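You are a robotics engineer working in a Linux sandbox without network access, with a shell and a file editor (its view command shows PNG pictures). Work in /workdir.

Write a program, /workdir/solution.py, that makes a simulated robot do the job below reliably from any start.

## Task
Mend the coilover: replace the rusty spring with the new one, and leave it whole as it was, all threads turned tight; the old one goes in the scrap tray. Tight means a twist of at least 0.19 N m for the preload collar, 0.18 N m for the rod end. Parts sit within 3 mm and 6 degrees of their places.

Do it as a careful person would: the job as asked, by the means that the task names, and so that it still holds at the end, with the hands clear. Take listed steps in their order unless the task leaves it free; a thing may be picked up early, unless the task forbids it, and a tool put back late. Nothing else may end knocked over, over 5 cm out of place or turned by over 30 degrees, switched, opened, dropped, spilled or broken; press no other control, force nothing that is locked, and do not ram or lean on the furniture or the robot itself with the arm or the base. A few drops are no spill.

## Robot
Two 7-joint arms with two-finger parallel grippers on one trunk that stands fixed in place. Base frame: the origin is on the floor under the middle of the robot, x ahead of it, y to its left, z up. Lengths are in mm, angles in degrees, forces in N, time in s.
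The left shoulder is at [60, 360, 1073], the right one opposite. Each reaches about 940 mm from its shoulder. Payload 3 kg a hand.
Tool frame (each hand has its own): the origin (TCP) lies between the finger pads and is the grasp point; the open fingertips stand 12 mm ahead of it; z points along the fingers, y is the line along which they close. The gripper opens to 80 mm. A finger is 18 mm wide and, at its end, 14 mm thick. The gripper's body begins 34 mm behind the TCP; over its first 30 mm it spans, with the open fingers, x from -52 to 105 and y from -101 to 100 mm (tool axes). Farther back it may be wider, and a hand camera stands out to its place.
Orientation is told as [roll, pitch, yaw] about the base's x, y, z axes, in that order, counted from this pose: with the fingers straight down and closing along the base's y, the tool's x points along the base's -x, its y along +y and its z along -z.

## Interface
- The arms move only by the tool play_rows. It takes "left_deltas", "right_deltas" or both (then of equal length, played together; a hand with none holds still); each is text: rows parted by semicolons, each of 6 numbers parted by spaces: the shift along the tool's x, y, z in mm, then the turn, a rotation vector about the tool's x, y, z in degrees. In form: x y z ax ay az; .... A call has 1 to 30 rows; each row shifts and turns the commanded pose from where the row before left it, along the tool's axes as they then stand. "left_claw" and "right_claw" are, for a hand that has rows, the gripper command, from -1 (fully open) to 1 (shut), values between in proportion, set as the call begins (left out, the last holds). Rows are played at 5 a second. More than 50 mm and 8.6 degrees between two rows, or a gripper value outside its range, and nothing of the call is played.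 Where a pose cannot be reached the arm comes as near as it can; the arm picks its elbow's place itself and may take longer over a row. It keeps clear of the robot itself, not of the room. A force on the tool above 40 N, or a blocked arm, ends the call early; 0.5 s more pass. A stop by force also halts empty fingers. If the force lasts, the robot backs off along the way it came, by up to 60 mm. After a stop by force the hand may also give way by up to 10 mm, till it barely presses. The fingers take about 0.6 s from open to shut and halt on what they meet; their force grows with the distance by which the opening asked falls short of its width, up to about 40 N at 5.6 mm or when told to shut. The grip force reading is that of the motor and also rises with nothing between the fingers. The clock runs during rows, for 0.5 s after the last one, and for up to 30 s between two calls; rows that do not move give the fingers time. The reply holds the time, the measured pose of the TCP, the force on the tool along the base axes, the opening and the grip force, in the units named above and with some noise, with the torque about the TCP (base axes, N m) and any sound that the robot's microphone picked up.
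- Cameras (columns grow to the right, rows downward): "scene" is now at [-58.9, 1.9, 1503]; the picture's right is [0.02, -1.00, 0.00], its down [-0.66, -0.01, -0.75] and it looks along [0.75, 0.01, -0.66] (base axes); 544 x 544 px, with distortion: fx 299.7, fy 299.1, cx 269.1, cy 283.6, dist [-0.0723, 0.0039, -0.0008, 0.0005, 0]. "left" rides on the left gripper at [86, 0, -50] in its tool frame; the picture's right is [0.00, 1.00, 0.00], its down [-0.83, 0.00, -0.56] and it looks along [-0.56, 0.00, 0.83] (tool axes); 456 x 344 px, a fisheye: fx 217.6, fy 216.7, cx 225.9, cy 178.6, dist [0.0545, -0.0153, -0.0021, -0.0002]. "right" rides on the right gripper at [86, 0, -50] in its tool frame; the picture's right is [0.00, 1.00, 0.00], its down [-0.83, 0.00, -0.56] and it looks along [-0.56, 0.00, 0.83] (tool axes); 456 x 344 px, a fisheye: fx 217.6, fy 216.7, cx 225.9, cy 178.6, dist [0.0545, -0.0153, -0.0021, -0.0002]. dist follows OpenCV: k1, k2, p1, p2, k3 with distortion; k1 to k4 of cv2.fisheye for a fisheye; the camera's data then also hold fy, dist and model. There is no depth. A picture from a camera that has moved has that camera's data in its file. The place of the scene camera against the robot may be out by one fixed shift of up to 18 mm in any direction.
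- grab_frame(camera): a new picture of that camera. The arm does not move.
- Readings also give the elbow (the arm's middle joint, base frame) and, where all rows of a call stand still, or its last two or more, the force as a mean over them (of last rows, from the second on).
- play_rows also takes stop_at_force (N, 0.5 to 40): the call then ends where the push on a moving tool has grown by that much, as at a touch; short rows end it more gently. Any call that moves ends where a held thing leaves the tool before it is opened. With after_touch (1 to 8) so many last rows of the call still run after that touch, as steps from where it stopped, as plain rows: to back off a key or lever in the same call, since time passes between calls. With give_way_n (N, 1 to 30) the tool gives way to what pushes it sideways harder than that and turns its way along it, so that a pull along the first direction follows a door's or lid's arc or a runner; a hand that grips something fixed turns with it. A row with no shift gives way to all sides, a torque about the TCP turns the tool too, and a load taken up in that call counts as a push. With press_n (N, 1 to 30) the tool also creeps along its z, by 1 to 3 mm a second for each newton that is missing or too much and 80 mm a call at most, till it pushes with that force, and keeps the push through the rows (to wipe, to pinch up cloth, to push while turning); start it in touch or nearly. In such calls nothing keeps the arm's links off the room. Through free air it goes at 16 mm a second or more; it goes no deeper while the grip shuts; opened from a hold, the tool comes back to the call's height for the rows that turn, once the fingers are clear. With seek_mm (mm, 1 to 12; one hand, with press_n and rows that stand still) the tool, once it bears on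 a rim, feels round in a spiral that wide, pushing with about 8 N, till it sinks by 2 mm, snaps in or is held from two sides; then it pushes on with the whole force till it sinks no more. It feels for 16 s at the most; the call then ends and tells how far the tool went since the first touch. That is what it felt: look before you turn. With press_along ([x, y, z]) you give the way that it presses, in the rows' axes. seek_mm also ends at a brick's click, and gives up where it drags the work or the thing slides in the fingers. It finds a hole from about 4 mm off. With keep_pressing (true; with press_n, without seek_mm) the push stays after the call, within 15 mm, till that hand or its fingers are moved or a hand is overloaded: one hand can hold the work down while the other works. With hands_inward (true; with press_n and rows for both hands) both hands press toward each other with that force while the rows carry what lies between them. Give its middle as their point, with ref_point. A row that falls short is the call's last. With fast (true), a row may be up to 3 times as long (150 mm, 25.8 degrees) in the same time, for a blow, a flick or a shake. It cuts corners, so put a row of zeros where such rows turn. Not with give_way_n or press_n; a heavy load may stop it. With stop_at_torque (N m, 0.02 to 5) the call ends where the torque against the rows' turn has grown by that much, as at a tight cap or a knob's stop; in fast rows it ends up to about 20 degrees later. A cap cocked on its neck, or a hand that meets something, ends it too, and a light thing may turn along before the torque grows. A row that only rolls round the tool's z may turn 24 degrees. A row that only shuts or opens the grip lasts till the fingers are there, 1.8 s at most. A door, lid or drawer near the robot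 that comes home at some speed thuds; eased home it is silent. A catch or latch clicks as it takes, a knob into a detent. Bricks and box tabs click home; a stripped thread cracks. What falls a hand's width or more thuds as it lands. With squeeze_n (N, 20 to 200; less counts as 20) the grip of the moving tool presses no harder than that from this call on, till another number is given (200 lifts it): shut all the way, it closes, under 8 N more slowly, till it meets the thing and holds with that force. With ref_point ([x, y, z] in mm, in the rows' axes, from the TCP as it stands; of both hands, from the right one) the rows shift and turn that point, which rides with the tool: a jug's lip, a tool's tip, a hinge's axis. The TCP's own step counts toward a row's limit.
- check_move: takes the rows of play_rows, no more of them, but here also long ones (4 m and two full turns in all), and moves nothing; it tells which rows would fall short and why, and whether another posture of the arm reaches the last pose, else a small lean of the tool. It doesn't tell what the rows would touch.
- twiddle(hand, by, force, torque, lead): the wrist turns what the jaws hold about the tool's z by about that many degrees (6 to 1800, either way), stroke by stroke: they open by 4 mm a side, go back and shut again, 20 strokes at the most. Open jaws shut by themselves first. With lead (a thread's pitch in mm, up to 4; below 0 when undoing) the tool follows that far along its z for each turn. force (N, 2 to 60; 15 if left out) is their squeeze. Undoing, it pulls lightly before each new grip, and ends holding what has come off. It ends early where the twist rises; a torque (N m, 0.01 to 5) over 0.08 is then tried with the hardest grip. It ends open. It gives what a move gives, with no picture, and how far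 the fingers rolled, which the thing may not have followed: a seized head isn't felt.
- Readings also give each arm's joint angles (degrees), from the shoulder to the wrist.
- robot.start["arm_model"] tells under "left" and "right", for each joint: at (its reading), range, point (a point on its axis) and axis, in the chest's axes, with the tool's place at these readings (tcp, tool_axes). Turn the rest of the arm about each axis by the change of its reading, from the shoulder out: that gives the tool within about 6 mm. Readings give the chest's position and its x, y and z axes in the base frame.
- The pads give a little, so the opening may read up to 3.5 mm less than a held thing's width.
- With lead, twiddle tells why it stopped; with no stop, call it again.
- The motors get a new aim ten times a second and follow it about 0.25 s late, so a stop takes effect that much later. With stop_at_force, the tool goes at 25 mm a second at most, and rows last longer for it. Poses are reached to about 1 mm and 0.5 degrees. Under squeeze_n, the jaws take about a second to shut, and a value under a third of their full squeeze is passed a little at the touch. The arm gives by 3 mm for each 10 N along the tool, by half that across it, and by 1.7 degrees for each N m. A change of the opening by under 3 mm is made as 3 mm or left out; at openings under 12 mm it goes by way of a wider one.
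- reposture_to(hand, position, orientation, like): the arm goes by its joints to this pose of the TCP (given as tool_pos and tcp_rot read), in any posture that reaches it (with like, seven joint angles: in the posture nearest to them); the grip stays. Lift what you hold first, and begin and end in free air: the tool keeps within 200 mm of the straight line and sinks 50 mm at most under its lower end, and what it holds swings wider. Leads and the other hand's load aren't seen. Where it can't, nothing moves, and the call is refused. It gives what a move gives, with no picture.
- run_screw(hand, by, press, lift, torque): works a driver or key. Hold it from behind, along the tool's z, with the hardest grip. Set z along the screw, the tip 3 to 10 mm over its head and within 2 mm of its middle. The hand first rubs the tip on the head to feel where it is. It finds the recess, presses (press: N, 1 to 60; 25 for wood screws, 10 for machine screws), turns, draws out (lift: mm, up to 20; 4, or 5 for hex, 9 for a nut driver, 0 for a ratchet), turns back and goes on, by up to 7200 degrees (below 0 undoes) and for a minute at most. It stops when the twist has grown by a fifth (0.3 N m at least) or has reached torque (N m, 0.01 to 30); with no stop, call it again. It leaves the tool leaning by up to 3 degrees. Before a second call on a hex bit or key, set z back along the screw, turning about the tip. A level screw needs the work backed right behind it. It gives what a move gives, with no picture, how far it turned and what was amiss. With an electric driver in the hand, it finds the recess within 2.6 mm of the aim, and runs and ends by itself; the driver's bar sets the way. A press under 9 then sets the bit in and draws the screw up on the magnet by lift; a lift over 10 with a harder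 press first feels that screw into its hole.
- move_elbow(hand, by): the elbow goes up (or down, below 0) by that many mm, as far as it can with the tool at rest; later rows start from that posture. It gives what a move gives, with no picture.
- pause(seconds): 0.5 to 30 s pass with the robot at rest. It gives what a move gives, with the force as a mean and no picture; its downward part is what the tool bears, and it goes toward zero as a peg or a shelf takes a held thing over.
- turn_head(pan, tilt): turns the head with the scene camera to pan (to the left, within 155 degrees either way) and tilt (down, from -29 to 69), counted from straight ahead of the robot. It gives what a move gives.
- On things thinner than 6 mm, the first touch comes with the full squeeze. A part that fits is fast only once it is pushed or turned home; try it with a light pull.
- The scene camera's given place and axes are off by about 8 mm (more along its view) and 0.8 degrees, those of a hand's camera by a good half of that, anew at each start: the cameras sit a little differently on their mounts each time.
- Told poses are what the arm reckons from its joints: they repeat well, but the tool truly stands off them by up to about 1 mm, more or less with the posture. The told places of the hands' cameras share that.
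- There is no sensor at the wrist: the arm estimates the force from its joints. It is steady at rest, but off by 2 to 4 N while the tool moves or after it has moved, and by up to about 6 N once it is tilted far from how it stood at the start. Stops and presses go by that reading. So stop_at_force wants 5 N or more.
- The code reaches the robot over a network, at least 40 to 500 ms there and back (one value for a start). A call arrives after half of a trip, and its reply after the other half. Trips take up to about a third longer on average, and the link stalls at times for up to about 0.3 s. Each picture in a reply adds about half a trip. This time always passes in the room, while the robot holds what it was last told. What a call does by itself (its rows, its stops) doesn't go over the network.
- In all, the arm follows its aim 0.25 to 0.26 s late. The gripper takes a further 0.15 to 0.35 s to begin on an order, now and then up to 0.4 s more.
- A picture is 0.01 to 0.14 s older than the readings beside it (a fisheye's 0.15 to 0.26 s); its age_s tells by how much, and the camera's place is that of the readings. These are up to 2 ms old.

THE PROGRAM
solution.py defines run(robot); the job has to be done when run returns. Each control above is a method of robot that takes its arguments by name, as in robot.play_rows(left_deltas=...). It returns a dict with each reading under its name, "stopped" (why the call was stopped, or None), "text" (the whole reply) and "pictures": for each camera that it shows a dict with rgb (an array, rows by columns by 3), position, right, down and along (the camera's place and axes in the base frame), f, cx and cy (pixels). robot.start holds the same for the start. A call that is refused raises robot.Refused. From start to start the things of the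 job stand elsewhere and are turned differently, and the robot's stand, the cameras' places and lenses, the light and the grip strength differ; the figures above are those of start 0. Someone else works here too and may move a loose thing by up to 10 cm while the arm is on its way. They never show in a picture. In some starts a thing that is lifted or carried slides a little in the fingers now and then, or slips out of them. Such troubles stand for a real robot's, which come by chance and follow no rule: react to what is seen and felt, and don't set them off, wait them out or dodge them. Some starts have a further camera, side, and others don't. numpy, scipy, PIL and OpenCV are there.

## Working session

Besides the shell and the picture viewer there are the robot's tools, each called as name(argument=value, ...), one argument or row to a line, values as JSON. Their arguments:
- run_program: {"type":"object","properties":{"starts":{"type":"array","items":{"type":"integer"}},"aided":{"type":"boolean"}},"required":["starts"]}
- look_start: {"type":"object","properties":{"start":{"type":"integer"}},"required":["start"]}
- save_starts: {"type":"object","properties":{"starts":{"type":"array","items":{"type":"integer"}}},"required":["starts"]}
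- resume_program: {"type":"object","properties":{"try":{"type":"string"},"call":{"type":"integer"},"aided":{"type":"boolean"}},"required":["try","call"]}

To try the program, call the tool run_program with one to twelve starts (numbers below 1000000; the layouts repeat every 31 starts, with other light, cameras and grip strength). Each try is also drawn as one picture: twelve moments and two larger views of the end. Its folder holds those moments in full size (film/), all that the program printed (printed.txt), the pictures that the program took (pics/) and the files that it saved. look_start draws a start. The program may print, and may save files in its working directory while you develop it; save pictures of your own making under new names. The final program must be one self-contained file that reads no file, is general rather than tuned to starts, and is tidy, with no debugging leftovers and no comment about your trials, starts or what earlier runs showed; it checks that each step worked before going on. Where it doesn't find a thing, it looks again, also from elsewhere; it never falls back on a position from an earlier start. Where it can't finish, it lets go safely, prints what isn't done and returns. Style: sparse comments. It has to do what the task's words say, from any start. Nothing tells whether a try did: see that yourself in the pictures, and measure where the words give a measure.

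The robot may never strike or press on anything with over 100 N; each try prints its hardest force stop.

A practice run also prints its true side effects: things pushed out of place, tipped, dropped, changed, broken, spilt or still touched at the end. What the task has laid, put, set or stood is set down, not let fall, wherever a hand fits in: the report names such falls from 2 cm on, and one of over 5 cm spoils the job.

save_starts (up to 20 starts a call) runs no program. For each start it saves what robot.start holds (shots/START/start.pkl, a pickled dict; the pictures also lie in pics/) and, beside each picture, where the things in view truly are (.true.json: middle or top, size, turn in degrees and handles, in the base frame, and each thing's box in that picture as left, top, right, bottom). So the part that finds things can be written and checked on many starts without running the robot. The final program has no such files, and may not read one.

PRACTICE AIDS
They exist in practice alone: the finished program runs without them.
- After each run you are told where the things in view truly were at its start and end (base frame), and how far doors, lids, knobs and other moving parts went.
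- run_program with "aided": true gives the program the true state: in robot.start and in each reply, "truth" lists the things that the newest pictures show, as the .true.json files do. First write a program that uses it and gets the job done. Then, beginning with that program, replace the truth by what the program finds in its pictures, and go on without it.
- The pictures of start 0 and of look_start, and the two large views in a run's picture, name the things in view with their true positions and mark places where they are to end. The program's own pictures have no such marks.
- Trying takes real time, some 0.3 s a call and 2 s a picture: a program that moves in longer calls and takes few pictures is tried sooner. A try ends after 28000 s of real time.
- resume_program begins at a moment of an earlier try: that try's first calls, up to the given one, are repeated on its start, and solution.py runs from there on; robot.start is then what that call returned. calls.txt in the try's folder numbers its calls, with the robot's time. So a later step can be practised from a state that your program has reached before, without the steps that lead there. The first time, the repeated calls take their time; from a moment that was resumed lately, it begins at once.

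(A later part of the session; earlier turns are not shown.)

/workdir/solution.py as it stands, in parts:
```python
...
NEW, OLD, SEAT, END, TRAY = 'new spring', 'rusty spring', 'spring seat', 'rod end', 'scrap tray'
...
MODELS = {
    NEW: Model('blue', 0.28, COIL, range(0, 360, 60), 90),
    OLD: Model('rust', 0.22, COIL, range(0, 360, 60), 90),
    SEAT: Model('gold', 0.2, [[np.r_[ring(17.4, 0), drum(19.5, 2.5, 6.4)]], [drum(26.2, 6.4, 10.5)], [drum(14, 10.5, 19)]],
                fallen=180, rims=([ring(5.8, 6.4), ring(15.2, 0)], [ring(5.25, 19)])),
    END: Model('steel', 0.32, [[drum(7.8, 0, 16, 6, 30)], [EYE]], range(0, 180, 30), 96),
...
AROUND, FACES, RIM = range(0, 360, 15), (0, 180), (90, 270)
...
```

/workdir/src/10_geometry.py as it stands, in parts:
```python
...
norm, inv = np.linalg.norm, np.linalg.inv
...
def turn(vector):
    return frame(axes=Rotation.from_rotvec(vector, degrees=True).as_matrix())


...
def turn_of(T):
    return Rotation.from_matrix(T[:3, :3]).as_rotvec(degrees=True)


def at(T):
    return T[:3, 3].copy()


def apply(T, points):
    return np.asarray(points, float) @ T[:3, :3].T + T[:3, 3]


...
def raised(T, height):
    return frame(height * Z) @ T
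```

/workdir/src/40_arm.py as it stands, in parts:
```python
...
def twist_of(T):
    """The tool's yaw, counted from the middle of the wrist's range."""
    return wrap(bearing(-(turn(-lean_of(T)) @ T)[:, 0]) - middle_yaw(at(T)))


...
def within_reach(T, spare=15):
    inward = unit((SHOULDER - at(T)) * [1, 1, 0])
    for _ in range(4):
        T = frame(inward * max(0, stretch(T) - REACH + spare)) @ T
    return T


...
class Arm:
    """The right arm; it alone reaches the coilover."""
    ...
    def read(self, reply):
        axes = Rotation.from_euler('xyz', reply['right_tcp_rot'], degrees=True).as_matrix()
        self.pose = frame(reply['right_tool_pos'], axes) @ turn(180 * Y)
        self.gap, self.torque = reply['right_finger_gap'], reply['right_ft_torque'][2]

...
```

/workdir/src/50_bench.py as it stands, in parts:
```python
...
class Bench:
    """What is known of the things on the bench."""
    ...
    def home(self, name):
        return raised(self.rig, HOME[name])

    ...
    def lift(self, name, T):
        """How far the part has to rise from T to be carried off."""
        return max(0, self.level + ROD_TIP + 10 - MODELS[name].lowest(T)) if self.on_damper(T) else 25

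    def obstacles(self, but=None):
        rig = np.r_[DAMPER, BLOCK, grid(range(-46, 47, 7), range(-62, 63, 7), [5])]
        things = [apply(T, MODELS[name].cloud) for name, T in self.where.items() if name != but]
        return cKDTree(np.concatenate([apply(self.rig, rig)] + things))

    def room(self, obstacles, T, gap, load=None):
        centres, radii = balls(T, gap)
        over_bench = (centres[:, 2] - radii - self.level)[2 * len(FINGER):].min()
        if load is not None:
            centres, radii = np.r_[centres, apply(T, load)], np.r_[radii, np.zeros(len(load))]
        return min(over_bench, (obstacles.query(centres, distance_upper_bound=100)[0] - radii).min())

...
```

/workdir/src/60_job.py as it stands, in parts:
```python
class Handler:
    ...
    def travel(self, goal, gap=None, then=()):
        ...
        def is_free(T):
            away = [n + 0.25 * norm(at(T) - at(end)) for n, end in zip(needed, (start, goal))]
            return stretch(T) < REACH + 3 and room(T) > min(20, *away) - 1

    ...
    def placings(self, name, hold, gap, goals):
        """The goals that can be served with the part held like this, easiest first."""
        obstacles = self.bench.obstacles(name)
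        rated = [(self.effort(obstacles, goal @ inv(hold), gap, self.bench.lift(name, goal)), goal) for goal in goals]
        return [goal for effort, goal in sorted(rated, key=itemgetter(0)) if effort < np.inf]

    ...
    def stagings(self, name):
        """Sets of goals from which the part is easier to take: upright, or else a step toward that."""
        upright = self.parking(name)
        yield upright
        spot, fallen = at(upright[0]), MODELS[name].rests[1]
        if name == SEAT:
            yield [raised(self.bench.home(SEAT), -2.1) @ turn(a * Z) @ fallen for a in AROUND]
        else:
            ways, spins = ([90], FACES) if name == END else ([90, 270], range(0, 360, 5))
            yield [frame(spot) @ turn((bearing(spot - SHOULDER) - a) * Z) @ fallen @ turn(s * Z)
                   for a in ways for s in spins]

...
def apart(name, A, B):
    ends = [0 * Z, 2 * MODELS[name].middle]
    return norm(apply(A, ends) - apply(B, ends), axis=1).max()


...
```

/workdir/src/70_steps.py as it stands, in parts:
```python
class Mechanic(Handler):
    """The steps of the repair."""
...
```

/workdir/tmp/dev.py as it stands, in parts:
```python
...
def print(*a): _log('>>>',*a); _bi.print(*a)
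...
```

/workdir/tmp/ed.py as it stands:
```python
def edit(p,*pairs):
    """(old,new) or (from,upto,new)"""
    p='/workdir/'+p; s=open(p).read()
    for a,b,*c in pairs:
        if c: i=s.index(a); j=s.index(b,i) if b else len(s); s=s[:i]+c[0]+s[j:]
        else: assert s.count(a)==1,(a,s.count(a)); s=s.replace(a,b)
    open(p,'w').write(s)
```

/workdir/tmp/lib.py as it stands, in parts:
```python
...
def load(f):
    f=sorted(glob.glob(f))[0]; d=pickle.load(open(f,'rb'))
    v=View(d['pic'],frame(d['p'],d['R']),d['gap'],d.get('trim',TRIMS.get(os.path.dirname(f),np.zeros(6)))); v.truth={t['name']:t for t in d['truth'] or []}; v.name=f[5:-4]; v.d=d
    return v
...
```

```bash
cd /workdir; cat src/70_steps.py; cat tmp/dev.py tmp/x_resume.py tmp/x_lab.py tmp/build.py tmp/ed.py tmp/lg.sh
```

```text
class Mechanic(Handler):
    """The steps of the repair."""

    def __init__(self, robot):
        super().__init__(robot)
        self.views = []

    def stow_left_arm(self):
        here = frame(self.robot.start['left_tool_pos']) @ turn(180 * Y)
        step = apply(inv(here), [480, 380, 1200]) / 10
        self.robot.play_rows(left_deltas=rows_text([[*step, 0, 0, 0]] * 10))

    def find_seat(self, views):
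        """The spring seat, told from other gold things by the rusty spring under it."""
        model = MODELS[SEAT]
        layers = [np.dstack([view.colours['gold'] * view.clear, view.clear]) for view in views]
        places = grid(range(500, 980, 8), range(-700, 200, 8), range(820, 1040, 8))
        for T in search(model, [np.eye(4)], places, views, layers):
            T, quality = fit(model, T, views, 4 * np.eye(3))
            below = at(T) - np.outer(range(20, 90, 5), Z)
            if quality > 0.15 and max(sample(view.colours['rust'], view.project(below)).mean() for view in views) > 0.3:
                return T

    def add_view(self, T):
        if self.arm.can([T]):
            self.arm.move(T, gap=80)
            self.views.append(self.arm.look())

    def recalibrate(self):
        trim = calibrate(self.views)
        if trim is None:
            raise Retry('the pictures have too little in common to calibrate the camera')
        self.arm.trim = trim

    def survey(self):
        self.bench, self.views, seat = None, [], None
        for y, yaw, lean in ((-420, 75, 20), (-250, 10, 0), (-60, -55, 20), (-560, 0, 10), (60, 40, 10), (-300, 10, 30)):
            self.add_view(hand([640, y, 1120], yaw, lean))
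            if len(self.views) >= 3:
                self.recalibrate()
                seat = self.find_seat(self.views)
                if seat is not None:
                    break
        else:
            raise Retry('the coilover is nowhere to be seen')
        wide, ahead = len(self.views), bearing(at(seat) - SHOULDER)
        for yaw, lean in ((0, 30), (160, 0), (80, 0), (-90, 0)):
            self.add_view(within_reach(hand(at(seat) + 95 * Z, ahead + yaw, lean) @ frame(-lean * Z), 3))
        self.recalibrate()
        self.bench = self.lay_out(seat, self.views[wide:])
        error = self.feel_height()
        self.arm.trim[:3] -= error * (inv(self.views[0].told) @ self.views[0].tool)[:3, 2]
        for view in self.views:
            view.adjust(self.arm.trim)
        level = self.bench.level + error
        self.bench = self.lay_out(raised(self.bench.where[SEAT], error), self.views[wide:])
        self.bench.rig[2, 3] = level
        self.heading = bearing(self.bench.where[END][:, 0])
        self.bench.chart(self.views)
        for name in (NEW, TRAY):
            if not self.recognise(name, self.views[:wide]):
                self.locate(name)

    def lay_out(self, seat, near):
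        seat, quality = fit(MODELS[SEAT], seat, near, 3 * np.eye(3), reaches=(12, 4, 3))
        if len(near) < 2 or quality < 0.15:
            raise Retry('the coilover cannot be seen from close by')
        rigs = [raised(seat, -HOME[SEAT]) @ turn(a * Z) for a in range(-90, 90, 15)]
        bench = Bench(max((fit(PLATE, T, self.views, [], [6 * Z], (8, 3)) for T in rigs), key=itemgetter(1))[0])
        end, quality = bench.on_axis(END, [bench.home(END)], near)
        if quality < 0.25:
            raise Retry('the rod end cannot be made out')
        bench.where.update({SEAT: seat, END: end, OLD: bench.home(OLD)})
        return bench

    def feel_height(self):
        """Touch the top of the rod end; how far that stands over its home."""
        place = apply(self.bench.home(END), 2 * MODELS[END].middle)
        top = hand(place + FINGERTIP * Z, bearing(place - SHOULDER))
        self.go(raised(top, 20), 0)
        if self.feel(raised(top, -8)):
            self.lose(END)
            raise Retry('the rod end is not on the rod')
        height = self.arm.pose[2, 3] - top[2, 3]
        self.move(raised(self.arm.pose, 20))
        return height

    def eye_pose(self, height, yaw):
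        """The tool pose that grips the rod end when it stands this high over its home."""
        return hand(at(self.bench.home(END)) + (height + FITTING[END][0].pose[2, 3]) * Z, yaw)

    def eye_yaw(self, heading, low):
        """The tool yaw that meets the eye's faces, within half a turn above this twist of the wrist."""
        low += middle_yaw(at(self.bench.rig))
        return low + (heading - low) % 180

    def reach_eye(self, low):
        """Grip the rod end on the rod, noting its height over its home and the tool's yaw."""
        where = self.bench.where
        self.height = self.feel_height()
        where[END][2, 3] = self.bench.home(END)[2, 3] + self.height
        self.yaw = self.eye_yaw(bearing(where[END][:, 0]), low)
        self.go(self.eye_pose(self.height + 40, self.yaw), 40)
        self.confirm(END)
        self.yaw += wrap(bearing(where[END][:, 0]) - self.yaw, 180)
        self.move(self.eye_pose(self.height + 30, self.yaw))
        if not self.feel(self.eye_pose(self.height, self.yaw)):
            raise Retry('the fingers do not get down to the rod end')
        self.grip_eye()

    def grip_eye(self):
        self.arm.jaws(0)
        if not 9 < self.arm.gap < 13.5:
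            raise Retry('the fingers did not close on the faces of the rod end')

    def wind_up(self, way, needed):
        """Take a new grip on the eye unless the wrist can turn this far already; how far it can then turn."""
        room = TWIST - way * (self.yaw - middle_yaw(at(self.bench.rig)))
        if room >= needed:
            return room
        self.move(self.eye_pose(self.height, self.yaw), gap=40)
        self.arm.roll(-180 * way, rise=0)
        self.yaw -= 180 * way
        self.grip_eye()
        return room + 180

    def turn_eye(self, angle, **stops):
        """Screw the gripped rod end, stroke by stroke; whether it went all the way."""
        way, done = np.sign(angle), True
        while done and abs(angle) > 0.5:
            stroke = way * min(abs(angle), self.wind_up(way, min(abs(angle), 40)))
            done = self.arm.roll(stroke, **stops)
            if not done:
                stroke += wrap(bearing(-self.arm.pose[:, 0]) - self.yaw - stroke)
            self.yaw, self.height, angle = self.yaw + stroke, self.height + stroke / 360 * PITCH, angle - stroke
        return done

    def is_caught(self):
        """Raise the gripped rod end a little; whether the damper, which stands loose, rises with it."""
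        arm = self.arm
        before = arm.look()
        arm.play([[0, 0, -3.5, 0, 0, 0]] * 2 + 2 * arm.REST)
        self.check_grip()
        seat = before.clear * before.cover([apply(self.bench.home(SEAT), ring(32, 10))], 8)
        change = abs(arm.look().colours['gold'] - before.colours['gold']) > 0.6
        caught = (seat * change).sum() < 0.03 * (seat * before.colours['gold']).sum()
        if caught:
            arm.play([[0, 0, 3.5, 0, 0, 0]] * 2)
        return caught

    def is_off(self, name):
        self.locate(name)
        return not self.bench.on_damper(self.bench.where[name])

    def remove_end(self):
        if self.is_off(END):
            return
        self.reach_eye(-TWIST)
        self.turn_eye(max((THREAD - self.height) / PITCH * 360 - 110, 0))
        for _ in range(6):
            self.turn_eye(self.wind_up(1, 130))  # in one stroke, so that the grip never opens on a free part
            if not self.is_caught():
                break
        else:
            raise Retry('the rod end does not come off')
        del self.bench.where[END]
        self.held, self.hold, self.width = END, inv(FITTING[END][0].pose), FITTING[END][0].width
        self.sighting = self.gauge(self.hold, self.arm.look())
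        self.lift_off()
        self.set_down(self.parking(END))

    def remove_seat(self):
        if not self.is_off(SEAT):
            goals = self.parking(SEAT)
            self.take(SEAT, goals)
            self.lift_off()
            self.set_down(goals)

    def guide_is_down(self):
        """Whether the white guide still covers the top of the red collar."""
        view, collar = self.arm.look(), at(self.bench.home(OLD))
        top = ring(23, -1.5)
        top = top[top @ unit((at(view.camera) - collar) * [1, 1, 0]) > 10]
        return sample(view.colours['red'], view.project(collar + top)).mean() < 0.25

    def shed_guide(self):
        """Raise the rusty spring, shaking off the guide if that sticks in its foot."""
        start = self.arm.pose
        for height in (22, 50):
            self.move(raised(start, height), step=6)
            for radius, level in ((2, 18), (2.5, 12), (3, 20), (3.5, 8), (4, 16), (0, 0)):
                if self.guide_is_down():
                    break
                self.move(*[frame(d) @ start for d in ring(radius, level, 4)[[0, 2, 1, 3, 0, 2, 1, 3]]], step=6)
                if not radius:
                    self.release()
                    raise Retry('the spring guide stays stuck in the rusty spring')
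                self.move(raised(start, level), raised(start, height), step=6)

    def in_tray(self, T):
        return (abs(apply(inv(self.bench.where[TRAY]) @ T, MODELS[OLD].hull))[:, :2] < [60, 85]).all()

    def tray_goals(self):
        tray = self.bench.where[TRAY]
        spots = sorted(apply(tray, grid([-14, 0, 14], [-36, -18, 0, 18, 36], [3])),
                       key=lambda p: norm(p - SHOULDER) + 0.02 * norm(p - at(tray)) ** 2)
        others = cKDTree(self.bench.obstacles(OLD).data[:, :2])
        spot = max(spots, key=lambda p: min(others.query(p[:2])[0], 38))
        return [frame(spot) @ turn(a * Z) for a in AROUND]

    def scrap_spring(self):
        if self.is_off(OLD) and self.in_tray(self.bench.where[OLD]):
            return
        self.locate(TRAY)
        self.take(OLD, self.tray_goals())
        if self.bench.on_damper(self.part):
            self.shed_guide()
        self.lift_off()
        self.carry(self.tray_goals())
        if not self.recognise(TRAY, [self.arm.look()]):
            self.lose(TRAY)
            self.locate(TRAY)
        self.set_down(self.tray_goals())
        self.confirm(OLD)
        if not self.in_tray(self.bench.where[OLD]):
            raise Retry('the rusty spring is not in the tray')

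    def is_home(self, name):
        T = self.bench.where[name]
        return norm(apply(T, MODELS[name].middle) - apply(self.bench.home(name), MODELS[name].middle)) < 2.5

    def slide_on(self, name):
        """Fit a part that drops over the damper's rod."""
        bench = self.bench
        self.locate(name)
        if self.is_home(name):
            return
        goals = [bench.home(name) @ turn(a * Z) for a in AROUND]
        self.take(name, goals)
        self.lift_off()
        goal = self.carry(goals)
        if name == SEAT and self.width > 50:  # fingers on its rim would meet the spring
            goal = raised(goal, 19)
        if name == NEW and self.lower(goal, -25) < 27:
            self.has_slid()
        for shift in np.r_[[0 * Z], ring(1.5, 0, 4), ring(3, 0, 6, 30)]:
            self.move(frame(shift + (self.part[2, 3] - goal[2, 3] + 1) * Z) @ goal @ inv(self.hold))
            if self.lower(frame(shift) @ goal) < 1.5:
                break
            if self.has_slid():
                raise Retry(f'the {name} slid in the fingers')
        else:
            raise Retry(f'the {name} does not go down to its place')
        self.release()
        self.confirm(name)
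        if not self.is_home(name):
            raise Retry(f'the {name} does not sit in its place')

    def start_end(self):
        """Set the rod end on the rod and turn it until the thread has caught."""
        bench, arm = self.bench, self.arm
        yaw = self.eye_yaw(self.heading + CLAMPING, -30)
        goals = [self.eye_pose(THREAD, yaw) @ inv(g.pose) for g in FITTING[END]]
        self.take(END, goals)
        self.lift_off()
        goal = self.carry(goals)
        if self.slid:
            raise Retry('the rod end slid in the fingers')
        seat, _ = fit(MODELS[SEAT], bench.where[SEAT], [arm.look()], [X, Y])
        for shift in np.r_[[0 * Z] * 2, ring(1.5, 0, 4)] + (at(seat) - at(goal)) * [1, 1, 0]:
            self.move(frame(shift + 6 * Z) @ goal @ inv(self.hold))
            if abs(self.lower(frame(shift) @ goal) - 0.5) < 2.5 and not self.has_slid():
                angle = -min(twist_of(arm.pose) + TWIST, 200)
                arm.play([[0, 0, 1.5, 0, 0, 0]])
                arm.roll(angle, step=12)
                self.check_grip()
                if self.is_caught():
                    return self.release()
            self.move(raised(arm.pose, 6))
            if self.has_slid() or self.slid:
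                break
        raise Retry('the thread of the rod end does not catch')

    def feel_twist(self):
        """Turn the rod end on by 12 degrees; how much more twist that takes than the same turn with open jaws."""
        arm, torques = self.arm, []
        for _ in range(4):
            self.turn_eye(-3)
            torques.append(arm.torque)
        arm.jaws(40)
        arm.roll(12)
        for _ in range(4):
            arm.roll(-3)
            torques.append(-arm.torque)
        return sum(torques) / 4

    def tighten(self):
        """Screw the rod end down until it faces as it did before, and on from there if it isn't tight yet."""
        self.reach_eye(TWIST - 180)
        angle = self.height / PITCH * 360 + CLAMPING
        angle += wrap(self.yaw - angle - self.heading + 2, 180)
        self.turn_eye(-max(angle - 12, 0), stop_at_torque=0.8)
        for _ in range(12):
            if self.feel_twist() > TIGHT:
                break
            self.grip_eye()
            self.turn_eye(-6)
        else:
            raise Retry('the rod end does not get tight')
        self.bench.where[END] = self.bench.home(END) @ turn((self.yaw - bearing(self.bench.rig[:, 0])) * Z)
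        self.move(raised(self.arm.pose, 45), step=15)
        if abs(self.feel_height()) > 1:
            raise Retry('the rod end binds before it is down')

    def refit_end(self):
        if self.is_off(END):
            self.start_end()
        self.tighten()

    def attempt(self, step):
        for again in range(8):
            try:
                if again:
                    self.clear_hand()
                step()
                return True
            except (Retry, self.robot.Refused) as trouble:
                print(f'Held up: {trouble}.')
        return False

    def withdraw(self):
        """Let go safely and take the hand out of the way."""
        if not self.attempt(self.clear_hand) and self.held:
            self.arm.move(raised(self.arm.pose, self.bench.level - self.arm.pose[2, 3]), step=4, stop_at_force=6)
            self.release()
        if self.bench:
            self.attempt(lambda: self.travel(hand([560, -300, self.bench.level + 380]), 80))

    def steps(self):
        return [('find the coilover, the new spring and the tray', self.survey),
                ('take off the rod end', self.remove_end),
                ('take off the spring seat', self.remove_seat),
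                ('put the rusty spring in the tray', self.scrap_spring),
                ('fit the new spring', lambda: self.slide_on(NEW)),
                ('refit the spring seat', lambda: self.slide_on(SEAT)),
                ('refit and tighten the rod end', self.refit_end)]


def run(robot):
    mechanic = Mechanic(robot)
    mechanic.attempt(mechanic.stow_left_arm)
    steps = mechanic.steps()
    while steps and mechanic.attempt(steps[0][1]):
        steps.pop(0)
    mechanic.withdraw()
    print('Not done: ' + '; '.join(name for name, _ in steps) + '.' if steps else 'The coilover is mended.')

# ---- dev hooks
import pickle as _pk, sys as _sys, time as _time, traceback as _tb, builtins as _bi
np.set_printoptions(precision=1, suppress=True, linewidth=200)
_N={NEW:'spring',OLD:'rusty spring',SEAT:'top spring seat',END:'rod end',TRAY:'scrap tray'}
class _D: n=0; calls=0; t=0; truth={}; f=None; m=None; last=None
def _log(*a):
    if _D.f is None: _D.f=open('log.txt','w')
    _bi.print('[%3d %5.0f]'%(_D.calls,_D.t),*a,file=_D.f,flush=True)
def print(*a): _log('>>>',*a); _bi.print(*a)
def _ps(name,T):
    if T is None: return 'None'
    c=apply(T,MODELS[name].middle); s='%s yaw %.0f tilt %.0f'%(c,bearing(T[:,0]),tilt(T)); t=_D.truth.get(_N[name])
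    return s+(' ERR %s (yaw %.0f tilt %d)'%(c-t['centre'],t['yaw'],t['tilt']) if t else '')
class _Robot:
    def __init__(s,r): s._r=r; s.start=r.start; s.Refused=r.Refused
    def __getattr__(s,k):
        def f(**kw):
            _D.calls+=1; r=getattr(s._r,k)(**kw); _D.t=r.get('time',_D.t)
            if k=='grab_frame': _D.raw=r.get('truth'); _D.truth={t['name']:t for t in r.get('truth') or []}
            elif k=='check_move':
                if 'every row' not in r['text']: _log('   check:',r['text'][:170])
            else:
                _D.last=r
                ex=[l[:110] for l in r['text'].split('\n') if not l.startswith(('left_','right_','chest','head','time','right joints','left joints'))]
                _log('     .',r['right_tool_pos'],r['right_tcp_rot'],'F',r['right_contact_force'],'Tz',r['right_ft_torque'][2],'gap',r['right_finger_gap'],'q',np.rint(r['right_joint angles']).astype(int),*ex)
            return r
        return f
def _wrap(cls,name,after=None,before=None):
    f=getattr(cls,name)
    def g(self,*a,**k):
        if before: _log(name,before(self,*a))
        r=f(self,*a,**k)
        if after: _log('  ',name,after(self,r,*a))
        return r
    setattr(cls,name,g)
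def _saved(s,v):
    _D.n+=1; fr=_sys._getframe(2); tag='%03d_%s'%(_D.n,fr.f_code.co_name)
    _pk.dump(dict(pic=v.picture,truth=_D.raw,p=at(s.pose),R=s.pose[:3,:3],gap=s.gap,trim=s.trim),open(tag+'.pkl','wb')); return tag
_wrap(Arm,'look',_saved)
_wrap(Bench,'on_axis',lambda s,r,n,*a:'%s q %.2f %s'%(n,r[1],_ps(n,r[0])))
_wrap(Bench,'on_bench',lambda s,r,n,*a:'%s q %.2f %s'%(n,r[1],_ps(n,r[0])))
_wrap(Bench,'free_spot',lambda s,r,*a:r)
_m=Bench.match
def _match(s,n,T,v):
    r=_m(s,n,T,v)
    if _sys._getframe(1).f_code.co_name not in ('on_bench','<genexpr>'): _log('   match %s q %.2f %s'%(n,r[1],_ps(n,r[0])))
    return r
Bench.match=_match
_g=Handler.gauge
def _gauge(s,h,v,doubt=1):
    r=_g(s,h,v,doubt)
    if doubt==1: _log('   gauge q %.2f'%r[1],at(r[0]),'turn',turn_of(r[0]@inv(h)),_ps(s.held,v.tool@r[0]))
    return r
Handler.gauge=_gauge
_wrap(Handler,'has_slid',lambda s,r:'%s hold %s %s'%(r,at(s.hold),_ps(s.held,s.part)))
_wrap(Handler,'lower',lambda s,r,*a:'%.1f'%r)
_wrap(Handler,'close_on',before=lambda s,n,g:'%s grasp %s lean %.0f twist %.0f'%(n,at(g.pose),180-tilt(s.arm.pose),twist_of(s.arm.pose)))
_wrap(Mechanic,'recalibrate',lambda s,r:str(np.round(s.arm.trim,2).tolist()))
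_wrap(Mechanic,'feel_height',lambda s,r:'%.1f'%r)
_wrap(Mechanic,'feel_twist',lambda s,r:'%.2f yaw %.0f h %.2f'%(r,s.yaw,s.height))
_wrap(Mechanic,'is_caught',lambda s,r:r)
_wrap(Mechanic,'guide_is_down',lambda s,r:(r,_D.truth.get('spring guide',{}).get('centre')))
def _state(m,tag):
    d={k:v for k,v in m.__dict__.items() if k not in('robot','arm','views','bench')}
    _pk.dump((d,m.bench and {k:(np.float32(v) if k in('cells','space') else v) for k,v in m.bench.__dict__.items()},m.arm.trim),open('state_%s.pk'%tag,'wb'))
_at=Mechanic.attempt
def _attempt(s,step):
    _D.m=s; _log('=====STEP',getattr(step,'__name__','')); _state(s,'%03d'%_D.calls); return _at(s,step)
Mechanic.attempt=_attempt
_run=run
def run(robot):
    try: _run(_Robot(robot))
    except Exception: print(_tb.format_exc()[-900:])
    _log('END cpu %.0f'%_time.process_time())

def _restore(robot,path):
    m=Mechanic(robot); d,b,trim=_pk.load(open(path,'rb')); m.__dict__.update(d); m.bench=Bench(b['rig']); m.bench.__dict__.update(b); m.arm.trim=trim; return m

def _run(robot):
    m=_restore(robot,'/workdir/runs/016_start2/state_180.pk'); arm=m.arm
    m.bench.where.pop(SEAT); m.last_seen[SEAT]=frame([700,-330,740]); arm.move(raised(arm.pose,100))
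    m.attempt(lambda:m.slide_on(SEAT)) and m.attempt(m.start_end)
import glob,sys
s=''.join(open(f).read() for f in sorted(glob.glob('/workdir/src/*.py')))
for extra in sys.argv[1:]: s+=open('/workdir/tmp/%s.py'%extra).read()
open('/workdir/solution.py','w').write(s); exec(compile(s,'solution.py','exec'),{}); print(len(s.split('\n')),'lines')
def edit(p,*pairs):
    """(old,new) or (from,upto,new)"""
    p='/workdir/'+p; s=open(p).read()
    for a,b,*c in pairs:
        if c: i=s.index(a); j=s.index(b,i) if b else len(s); s=s[:i]+c[0]+s[j:]
        else: assert s.count(a)==1,(a,s.count(a)); s=s.replace(a,b)
    open(p,'w').write(s)
#!/bin/bash
# lg.sh run from to [all]
awk -v a=$2 -v b=$3 '{n=substr($0,2,3)+0} n>=a && n<=b' runs/$1/log.txt | { if [ -z "$4" ]; then grep -v '\]      \.'; else cat; fi; } | sed 's/stopped in row/STOP/; s/(right hand): //; s/ \+/ /g' | cut -c1-185
```

```bash
cd /workdir; cat tmp/lib.py; ls -t tmp | head -20; cat $(ls -t tmp/*.py | head -1); ls runs/020_start2 runs/021_start2 runs/019_start4 runs/019_start6 | tr '\n' ' '; nproc
```

```text
import glob,pickle,sys,os,time
for _f in sorted(glob.glob('/workdir/src/*.py')): exec(compile(open(_f).read(),_f,'exec'))
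from PIL import Image,ImageDraw
np.set_printoptions(precision=2,suppress=True,linewidth=200)
NAMES={NEW:'spring',OLD:'rusty spring',SEAT:'top spring seat',END:'rod end',TRAY:'scrap tray','guide':'spring guide','damper':'damper'}
TRIMS=pickle.load(open('/workdir/tmp/trims.pkl','rb')) if os.path.exists('/workdir/tmp/trims.pkl') else {}
def load(f):
    f=sorted(glob.glob(f))[0]; d=pickle.load(open(f,'rb'))
    v=View(d['pic'],frame(d['p'],d['R']),d['gap'],d.get('trim',TRIMS.get(os.path.dirname(f),np.zeros(6)))); v.truth={t['name']:t for t in d['truth'] or []}; v.name=f[5:-4]; v.d=d
    return v
def true(v,name):
    t=v.truth.get(NAMES[name])
    return t and (np.array(t['centre']),t['yaw'],t['tilt'])
def overlay(v,model,T,size=310,text='',count=None):
    P,_=outline(model,T,at(v.camera),count or 100+len(model.shells[0])); uv=v.project(P)
    c=(uv.max(0)+uv.min(0))/2; h=max((uv.max(0)-uv.min(0)).max()/2*1.15,12)+4; s=size/2/h
    M=np.array([[-s,0,size/2+s*c[0]],[0,-s,size/2+s*c[1]]])
    im=cv2.warpAffine(np.asarray(v.picture['rgb']),M,(size,size),flags=cv2.INTER_CUBIC)
    ok=sample(v.clear,uv)>.99
    for q,o in zip(uv@M[:,:2].T+M[:,2],ok): cv2.circle(im,(int(round(q[0])),int(round(q[1]))),1,(0,255,0) if o else (255,0,255),-1)
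    i=Image.fromarray(im); ImageDraw.Draw(i).text((3,3),v.name+'\n'+text,fill=(0,255,255)); return i
def sheet(ims,cols=6,out='/workdir/tmp/m.png'):
    w,h=ims[0].size; W=Image.new('RGB',(w*cols,h*((len(ims)+cols-1)//cols)))
    for k,i in enumerate(ims): W.paste(i,((k%cols)*w,(k//cols)*h))
    W.save(out)
def crop(v,c,mm=34,size=300):
    w=unit(c-at(v.camera)); r=unit(np.cross(w,Z)); dn=np.cross(w,r)
    u,vv=np.meshgrid(np.linspace(-mm,mm,size),np.linspace(-mm,mm,size))
    m=v.project(c+u[...,None]*r+vv[...,None]*dn).astype(np.float32)
    i=Image.fromarray(cv2.remap(v.rgb,m[...,0],m[...,1],cv2.INTER_CUBIC)); ImageDraw.Draw(i).text((3,3),v.name,fill=(0,255,255)); return i
m.png
t1.py
x_lab.py
lib.py
a.png
lg.sh
dev.py
ed.py
x_thread.py
x_resume.py
x_tight.py
build.py
t_maps.py
t_track.py
t_ortho.py
a.txt
t_dims2.py
t_dims.py
trims.pkl
t_cal.py
exec(open('/workdir/tmp/lib.py').read())
d,bb,trim=pickle.load(open('runs/016_start2/state_180.pk','rb')); b=Bench(bb['rig']); b.__dict__.update(bb)
M=MODELS[END]; ims=[]
for f in sorted(glob.glob('runs/021_start2/*.pkl'))[12:21]+sorted(glob.glob('runs/009_start11/1[45]_*.pkl'))+glob.glob('runs/009_start11/42_*.pkl'):
    v=load(f); t=true(v,END)
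    T,q=b.on_bench(END,[v])
    print(f[5:-4],t,'d %.0f'%norm(t[0]-at(v.camera)),T is not None and ('%.2f'%q,apply(T,M.middle)-t[0],round(tilt(T)),round(bearing(T[:,2]))))
    if T is not None: ims.append(overlay(v,M,T,250))
sheet(ims,6)
hold=inv(FITTING[SEAT][-1].pose); obs=b.obstacles(SEAT)
for a in AROUND:
    T=b.home(SEAT)@turn(a*Z)@inv(hold); e=Handler.effort(type('H',(),dict(bench=b)),obs,T,80,38)
    if e<99: print(a,round(twist_of(T)),T[:3,2],'%.1f %.0f %.0f'%(e,stretch(T),b.room(obs,T,80)))
runs/019_start4: 001_add_view.pkl 002_add_view.pkl 003_add_view.pkl 004_add_view.pkl 005_add_view.pkl 006_add_view.pkl 007_add_view.pkl 008_confirm.pkl 009_is_caught.pkl 010_is_caught.pkl 011_remove_end.pkl 012_watch_out.pkl 013_has_slid.pkl 014_has_slid.pkl 015_confirm.pkl 016_confirm.pkl 017_close_on.pkl 018_watch_out.pkl 019_has_slid.pkl 020_has_slid.pkl 021_confirm.pkl 022_confirm.pkl 023_close_on.pkl 024_guide_is_down.pkl 025_guide_is_down.pkl 026_watch_out.pkl 027_has_slid.pkl 028_scrap_spring.pkl 029_has_slid.pkl 030_has_slid.pkl 031_confirm.pkl 032_confirm.pkl 033_confirm.pkl 034_close_on.pkl 035_has_slid.pkl 036_has_slid.pkl 037_confirm.pkl 038_confirm.pkl 039_confirm.pkl 040_close_on.pkl 041_locate.pkl 042_locate.pkl 043_confirm.pkl 044_confirm.pkl 045_close_on.pkl 046_has_slid.pkl 047_locate.pkl 048_locate.pkl 049_confirm.pkl 050_locate.pkl 051_locate.pkl 052_locate.pkl 053_locate.pkl 054_confirm.pkl 055_locate.pkl 056_locate.pkl 057_locate.pkl 058_locate.pkl 059_locate.pkl 060_locate.pkl 061_locate.pkl 062_locate.pkl 063_locate.pkl 064_locate.pkl 065_locate.pkl 066_locate.pkl 067_locate.pkl calls.txt film film.png log.txt pics printed.txt solution.py state_000.pk state_001.pk state_026.pk state_099.pk state_119.pk state_148.pk state_170.pk state_287.pk state_289.pk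  runs/019_start6: 001_add_view.pkl 002_add_view.pkl 003_add_view.pkl 004_add_view.pkl 005_add_view.pkl 006_add_view.pkl 007_add_view.pkl 008_confirm.pkl 009_is_caught.pkl 010_is_caught.pkl calls.txt film film.png log.txt pics printed.txt solution.py state_000.pk state_001.pk state_026.pk state_123.pk state_125.pk  runs/020_start2: 001_confirm.pkl 002_confirm.pkl 003_close_on.pkl 004__run.pkl 005_locate.pkl 006_locate.pkl 007__truth.pkl 008__run.pkl 009__run.pkl 010__run.pkl 011__run.pkl 012__run.pkl 013__run.pkl 014_confirm.pkl 015_confirm.pkl 016_confirm.pkl 017_confirm.pkl 018_close_on.pkl 019_has_slid.pkl 020_has_slid.pkl 021_has_slid.pkl 022_has_slid.pkl 023_has_slid.pkl 024_has_slid.pkl 025_has_slid.pkl 026_has_slid.pkl 027_has_slid.pkl 028_has_slid.pkl 029_has_slid.pkl 030_has_slid.pkl 031_has_slid.pkl 032_has_slid.pkl 033_has_slid.pkl 034_has_slid.pkl 035_has_slid.pkl 036_has_slid.pkl 037_has_slid.pkl 038_has_slid.pkl 039_has_slid.pkl 040_has_slid.pkl 041_has_slid.pkl 042_has_slid.pkl 043_has_slid.pkl 044_has_slid.pkl 045_has_slid.pkl calls.txt film film.png log.txt pics printed.txt solution.py state_000.pk state_021.pk state_046.pk  runs/021_start2: 001_locate.pkl 002_locate.pkl 003_confirm.pkl 004_confirm.pkl 005_close_on.pkl 006_has_slid.pkl 007_has_slid.pkl 008_confirm.pkl 009_confirm.pkl 010_close_on.pkl 011_has_slid.pkl 012_has_slid.pkl 013_has_slid.pkl 014_confirm.pkl 015_locate.pkl 016_locate.pkl 017_confirm.pkl 018_confirm.pkl 019_locate.pkl 020_locate.pkl 021_confirm.pkl 022_locate.pkl 023_locate.pkl 024_locate.pkl 025_locate.pkl 026_locate.pkl 027_locate.pkl 028_locate.pkl 029_confirm.pkl 030_locate.pkl 031_locate.pkl 032_confirm.pkl calls.txt film film.png log.txt pics printed.txt solution.py state_001.pk state_047.pk 2
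```

```bash
cd /workdir; tmp/lg.sh 021_start2 18 50 all
```

```text
[ 18 352] . [713.8, -322.8, 752.3] [0.0, 0.1, -3.1] F [0.3, -0.3, 1.4] Tz 0.06 gap 51.9 q [ -6 47 9 100 -12 34 14]
[ 19 352] look 005_close_on
[ 19 352] gauge q 0.39 [ 2.6 0.4 -6.3] turn [-0. 0. 0.] [ 711.2 -322.3 749.1] yaw -9 tilt 180 ERR [-0.8 0.7 -0.9] (yaw 148 tilt 180)
[ 20 354] . [713.6, -322.9, 777.3] [0.0, 0.1, -3.1] F [0.6, -0.3, -1.8] Tz -0.18 gap 51.9 q [ -6 44 10 101 -11 36 13]
[ 22 361] . [809.9, -128.7, 969.6] [-0.1, 0.0, 20.9] F [0.7, 0.3, 0.1] Tz -0.07 gap 51.9 q [ 10 55 16 50 -13 76 1]
[ 23 361] look 006_has_slid
[ 23 361] gauge q 0.36 [ 2.4 0.7 -6.4] turn [-0. 0.3 -0. ] [ 807.4 -129. 966.5] yaw 15 tilt 180 ERR [-0.6 1. -0.5] (yaw 172 tilt 180)
[ 23 361] has_slid False hold [ 2.6 0.4 -6.3] [ 807.3 -129.3 966.4] yaw 15 tilt 180 ERR [-0.7 0.7 -0.6] (yaw 172 tilt 180)
[ 24 364] . [810.1, -128.4, 937.5] [-0.1, 0.0, 20.9] F [0.0, 0.4, 0.1] Tz -0.04 gap 51.9 q [ 9 56 15 53 -13 73 1] STOP 11 the force on the tool changed by as much as was asked; the comm
[ 24 364] lower 7.5
[ 25 364] look 007_has_slid
[ 25 364] gauge q 0.35 [ 2.4 0.7 -6.7] turn [0. 0.9 0. ] [ 807.5 -128.7 934.7] yaw 15 tilt 179 ERR [-0.5 0.3 -0.3] (yaw 172 tilt 180)
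[ 25 364] has_slid False hold [ 2.6 0.4 -6.3] [ 807.5 -129. 934.3] yaw 15 tilt 180 ERR [-0.5 0. -0.7] (yaw 172 tilt 180)
[ 26 366] . [810.1, -128.4, 937.5] [-0.1, 0.0, 20.9] F [0.7, 0.6, 0.0] Tz -0.05 gap 79.9 q [ 9 56 15 53 -13 73 1]
[ 27 367] . [810.2, -128.9, 977.3] [-0.1, 0.0, 20.9] F [1.3, -0.4, -0.4] Tz -0.05 gap 79.9 q [ 10 55 15 49 -13 78 0]
[ 29 374] . [807.0, -133.1, 975.0] [-128.3, 89.7, 141.7] F [-0.6, -1.8, 0.9] Tz -0.31 gap 79.9 q [-21 64 39 68 60 72 59]
[ 29 374] close_on spring seat grasp [-1. 3.9 1. ] lean 90 twist -150
[ 30 374] look 008_confirm
[ 30 374] on_axis spring seat q 0.33 [ 806.9 -129.9 926.8] yaw 13 tilt 180 ERR [-1.1 0.1 0.8] (yaw 171 tilt 180)
[ 31 376] . [806.9, -134.0, 975.1] [131.9, 89.7, 41.9] F [-1.4, -0.5, 0.4] Tz -0.37 gap 79.9 q [-21 64 39 68 60 72 59]
[ 32 379] . [806.8, -134.1, 937.9] [-38.9, 89.6, -128.9] F [-0.5, 0.3, 0.9] Tz 0.02 gap 79.9 q [-20 68 38 66 60 72 58]
[ 33 379] look 009_confirm
[ 33 379] on_axis spring seat q 0.26 [ 806.9 -130.2 926.6] yaw 14 tilt 180 ERR [-1.1 -0.2 0.6] (yaw 171 tilt 180)
[ 34 380] . [807.7, -134.6, 937.3] [135.8, 89.7, 45.8] F [-1.0, -1.1, 1.2] Tz -0.02 gap 79.9 q [-20 68 38 65 60 72 57]
[ 35 381] . [807.0, -133.3, 935.7] [-36.2, 89.6, -126.1] F [-1.0, -1.6, 1.0] Tz -0.11 gap 79.9 q [-19 68 38 65 60 72 58]
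[ 36 383] . [806.8, -133.4, 935.7] [-28.1, 89.7, -118.1] F [0.2, -2.0, 3.4] Tz -0.16 gap 51.2 q [-20 68 38 66 60 72 57]
[ 37 383] look 010_close_on
[ 37 383] gauge q 0.28 [ 0.1 -0.5 2.9] turn [-0. 1.3 0. ] [ 806.3 -130.4 926.3] yaw 14 tilt 179 ERR [-0.7 -0.4 0.3] (yaw 171 tilt 180)
[ 38 386] . [806.9, -134.2, 976.1] [-32.8, 89.7, -122.8] F [-1.5, -1.0, -0.7] Tz -0.32 gap 51.1 q [-21 64 38 68 60 72 59]
[ 38 386] >>> Held up: the spring seat cannot be brought to its place as it is held.
[ 39 386] look 011_has_slid
[ 39 386] gauge q 0.29 [ 0.2 -0.7 2.9] turn [-0. 0.3 0. ] [ 806.2 -131. 966.8] yaw 14 tilt 179 ERR [-0.8 -1. -0.2] (yaw 171 tilt 180)
[ 39 386] has_slid False hold [ 0.1 -0.5 2.9] [ 806.4 -131.2 966.7] yaw 14 tilt 179 ERR [-0.6 -1.2 -0.3] (yaw 171 tilt 180)
[ 40 388] . [806.9, -134.2, 976.1] [-32.0, 89.7, -122.0] F [-1.4, -1.0, -0.7] Tz -0.33 gap 51.1 q [-21 64 38 68 60 72 59]
[ 40 388] free_spot [630. 20. 739.]
[ 42 390] . [807.7, -132.0, 975.6] [9.6, 88.9, -79.0] F [-1.3, -1.6, 0.4] Tz -0.32 gap 51.1 q [-20 65 38 66 59 73 60]
[ 43 390] look 012_has_slid
[ 43 390] gauge q 0.30 [ 0.3 -0.6 3.1] turn [-0. 0.4 0. ] [ 807. -128.8 966.4] yaw 15 tilt 179 ERR [-1. -0.8 0.4] (yaw 172 tilt 179)
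[ 43 390] has_slid False hold [ 0.1 -0.5 2.9] [ 807.1 -129.1 966.1] yaw 15 tilt 180 ERR [-0.9 -1.1 0.1] (yaw 172 tilt 179)
[ 44 393] . [807.4, -132.5, 935.9] [1.8, 88.7, -87.3] F [-1.8, -1.5, 1.3] Tz -0.4 gap 51.1 q [-19 68 37 64 58 73 58] STOP 12 the force on the tool changed by as much as was asked; the c
[ 44 393] lower -0.3
[ 45 393] look 013_has_slid
[ 45 393] gauge q 0.29 [ 0.3 -0.5 3.2] turn [ 0. 0.8 -0. ] [ 806.8 -129.2 926.6] yaw 15 tilt 179 ERR [-0.2 -0.2 -0.4] (yaw 171 tilt 179)
[ 45 393] has_slid False hold [ 0.1 -0.5 2.9] [ 806.8 -129.7 926.4] yaw 15 tilt 180 ERR [-0.2 -0.7 -0.6] (yaw 171 tilt 179)
[ 46 395] . [807.4, -132.5, 935.8] [3.0, 88.6, -86.1] F [-1.7, -0.7, 0.5] Tz -0.4 gap 79.9 q [-19 68 37 64 58 73 58]
[ 47 396] . [807.5, -131.9, 976.2] [3.5, 88.6, -85.6] F [-1.2, -1.5, -1.6] Tz -0.22 gap 79.9 q [-20 64 38 67 59 72 60]
[ 47 396] =====STEP start_end
[ 49 402] . [680.0, -319.5, 881.4] [0.2, 0.0, -0.2] F [-0.1, 0.7, -0.5] Tz 0.05 gap 44.0 q [ -8 27 12 111 -8 42 9]
[ 50 404] . [679.6, -320.4, 810.2] [-0.3, 0.3, 0.3] F [-0.2, -0.3, -0.6] Tz 0.08 gap 44.0 q [ -6 35 10 110 -10 36 10]
[ 50 404] close_on rod end grasp [ 0. 0. 31.5] lean 0 twist -46
```

```bash
cd /workdir; cat > tmp/t2.py <<'E'
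exec(open('/workdir/tmp/lib.py').read())
d,bb,trim=pickle.load(open('runs/021_start2/state_047.pk','rb')); b=Bench(bb['rig']); b.__dict__.update(bb)
m=Mechanic.__new__(Mechanic); m.__dict__.update(d); m.bench=b
arm=Arm.__new__(Arm); v=load('runs/021_start2/011_*'); arm.pose=v.tool; arm.gap=51; m.arm=arm
b.where.pop(SEAT); m.held=SEAT
goals=[b.home(SEAT)@turn(a*Z) for a in AROUND]
P=m.placings(SEAT,m.hold,80,goals); print(len(P))
obs=b.obstacles(); load_=apply(m.hold,MODELS[SEAT].cloud)
for g in P[:3]:
    T=raised(g@inv(m.hold),b.lift(SEAT,g)); print('goal',at(T),T[:3,2],twist_of(T),'start',twist_of(arm.pose),arm.pose[:3,2], b.room(obs,T,51,load_),b.room(obs,arm.pose,51,load_))
    for h in range(1000,1170,25):
        vias=[within_reach(raised(S,h-S[2,3]),3) for S in (arm.pose,T)]
        path=arm.path(vias+[T],15,8)
        print(h,len(path),'%.0f %.0f'%(max(map(stretch,path)),min(b.room(obs,S,51,load_) for S in path)),len(arm.path(vias+[T],150,24)))
E
python3 tmp/t2.py
```

```text
11
goal [ 804.09 -129.63  957.04] [0.97 0.24 0.02] -46.2187380836325 start -149.9830753984449 [-0.  1. -0.] 15.929846201391857 12.694586021501468
1000 32 664 13 11
1025 36 664 16 11
1050 39 664 16 11
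1075 42 664 16 11
1100 46 664 16 11
1125 49 664 16 12
1150 52 664 16 13
goal [ 804.24 -130.37  957.04] [0.87 0.48 0.02] -31.163325521731224 start -149.9830753984449 [-0.  1. -0.] 15.9506151145351 12.694586021501468
1000 32 664 13 11
1025 36 664 16 11
1050 39 664 16 11
1075 42 664 16 11
1100 46 664 16 11
1125 49 664 16 12
1150 52 664 16 13
goal [ 804.57 -131.05  957.04] [0.72 0.69 0.02] -16.10829959185409 start -149.9830753984449 [-0.  1. -0.] 15.929846201391818 12.694586021501468
1000 31 664 13 11
1025 35 664 16 11
1050 38 664 16 11
1075 41 664 16 11
1100 45 664 16 11
1125 48 664 16 12
1150 51 664 16 13
```

```bash
cd /workdir; python3 - <<'E'
exec(open('tmp/ed.py').read())
edit('src/60_job.py',
("""            away = [n + 0.25 * norm(at(T) - at(end)) for n, end in zip(needed, (start, goal))]
""","""            away = [n + 0.25 * (norm((at(T) - at(end))[:2]) + norm(turn_of(inv(end) @ T)))
                    for n, end in zip(needed, (start, goal))]
"""),
("""        spot, fallen = at(upright[0]), MODELS[name].rests[1]
        if name == SEAT:
            yield [raised(self.bench.home(SEAT), -2.1) @ turn(a * Z) @ fallen for a in AROUND]
        else:
""","""        if name == SEAT:
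            yield [raised(self.bench.home(SEAT), -2.1) @ turn(a * Z) @ MODELS[SEAT].flip for a in AROUND]
        else:
            spot, fallen = at(upright[0]), MODELS[name].rests[1]
"""))
edit('src/70_steps.py',
("""        T = self.bench.where[name]
        return norm(apply(T, MODELS[name].middle) - apply(self.bench.home(name), MODELS[name].middle)) < 2.5
""","""        T = self.bench.where[name]
        ways_up = [T] if name == SEAT else [T, T @ MODELS[name].flip]
        return min(apart(name, T, self.bench.home(name)) for T in ways_up) < 2.5
"""))
E
time python3 tmp/t1.py | cut -c1-200 | head -14
```

```text
021_start2/013_has_slid (array([ 655., -320.,  751.]), -179.0, 78) d 343 ('0.47', array([169.57, 555.37,  -4.75]), 96, 154)
021_start2/014_confirm (array([ 655., -320.,  751.]), -179.0, 78) d 129 ('0.47', array([ 0.33,  0.61, -0.89]), 78, -179)
021_start2/015_locate (array([ 655., -320.,  751.]), -179.0, 78) d 465 ('0.30', array([ 133.07, -117.13,   -4.74]), 96, 161)
021_start2/016_locate (array([ 655., -320.,  751.]), -179.0, 78) d 584 ('0.59', array([-1.53,  4.7 , -4.75]), 96, 149)
021_start2/017_confirm (array([ 655., -320.,  751.]), -179.0, 78) d 139 ('0.45', array([ -16.37, -506.99,   -4.74]), 96, 108)
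021_start2/018_confirm (array([ 655., -320.,  751.]), -179.0, 78) d 426 ('0.24', array([-159.32, -428.23,   -0.9 ]), 78, 1)
021_start2/019_locate (array([ 655., -320.,  751.]), -179.0, 78) d 527 ('0.32', array([-157.86, -412.82,    9.44]), 0, 0)
021_start2/020_locate (array([ 655., -320.,  751.]), -179.0, 78) d 690 ('0.62', array([ 0.8 ,  9.29, -4.75]), 96, 130)
021_start2/021_confirm (array([ 655., -320.,  751.]), -179.0, 78) d 124 ('0.54', array([-0.32,  1.69, -0.89]), 78, -180)
009_start11/14_left_end (array([ 842., -393.,  747.]), -148.0, 96) d 209 ('0.48', array([ 0.53,  0.03, -0.75]), 96, 122)
009_start11/15_pre_seat (array([ 842., -393.,  747.]), -148.0, 96) d 407 ('0.60', array([ 0.23, -1.32, -0.75]), 96, 122)
009_start11/42_pre_end2 (array([ 842., -393.,  747.]), -148.0, 96) d 208 ('0.47', array([ 0.56,  0.27, -0.75]), 96, 122)
0 -75 [ 0.97 -0.26  0.  ] 4.3 574 9
15 -60 [ 1. -0.  0.] 4.1 568 9
real	0m10.819s
user	0m10.854s
sys	0m0.486s
```

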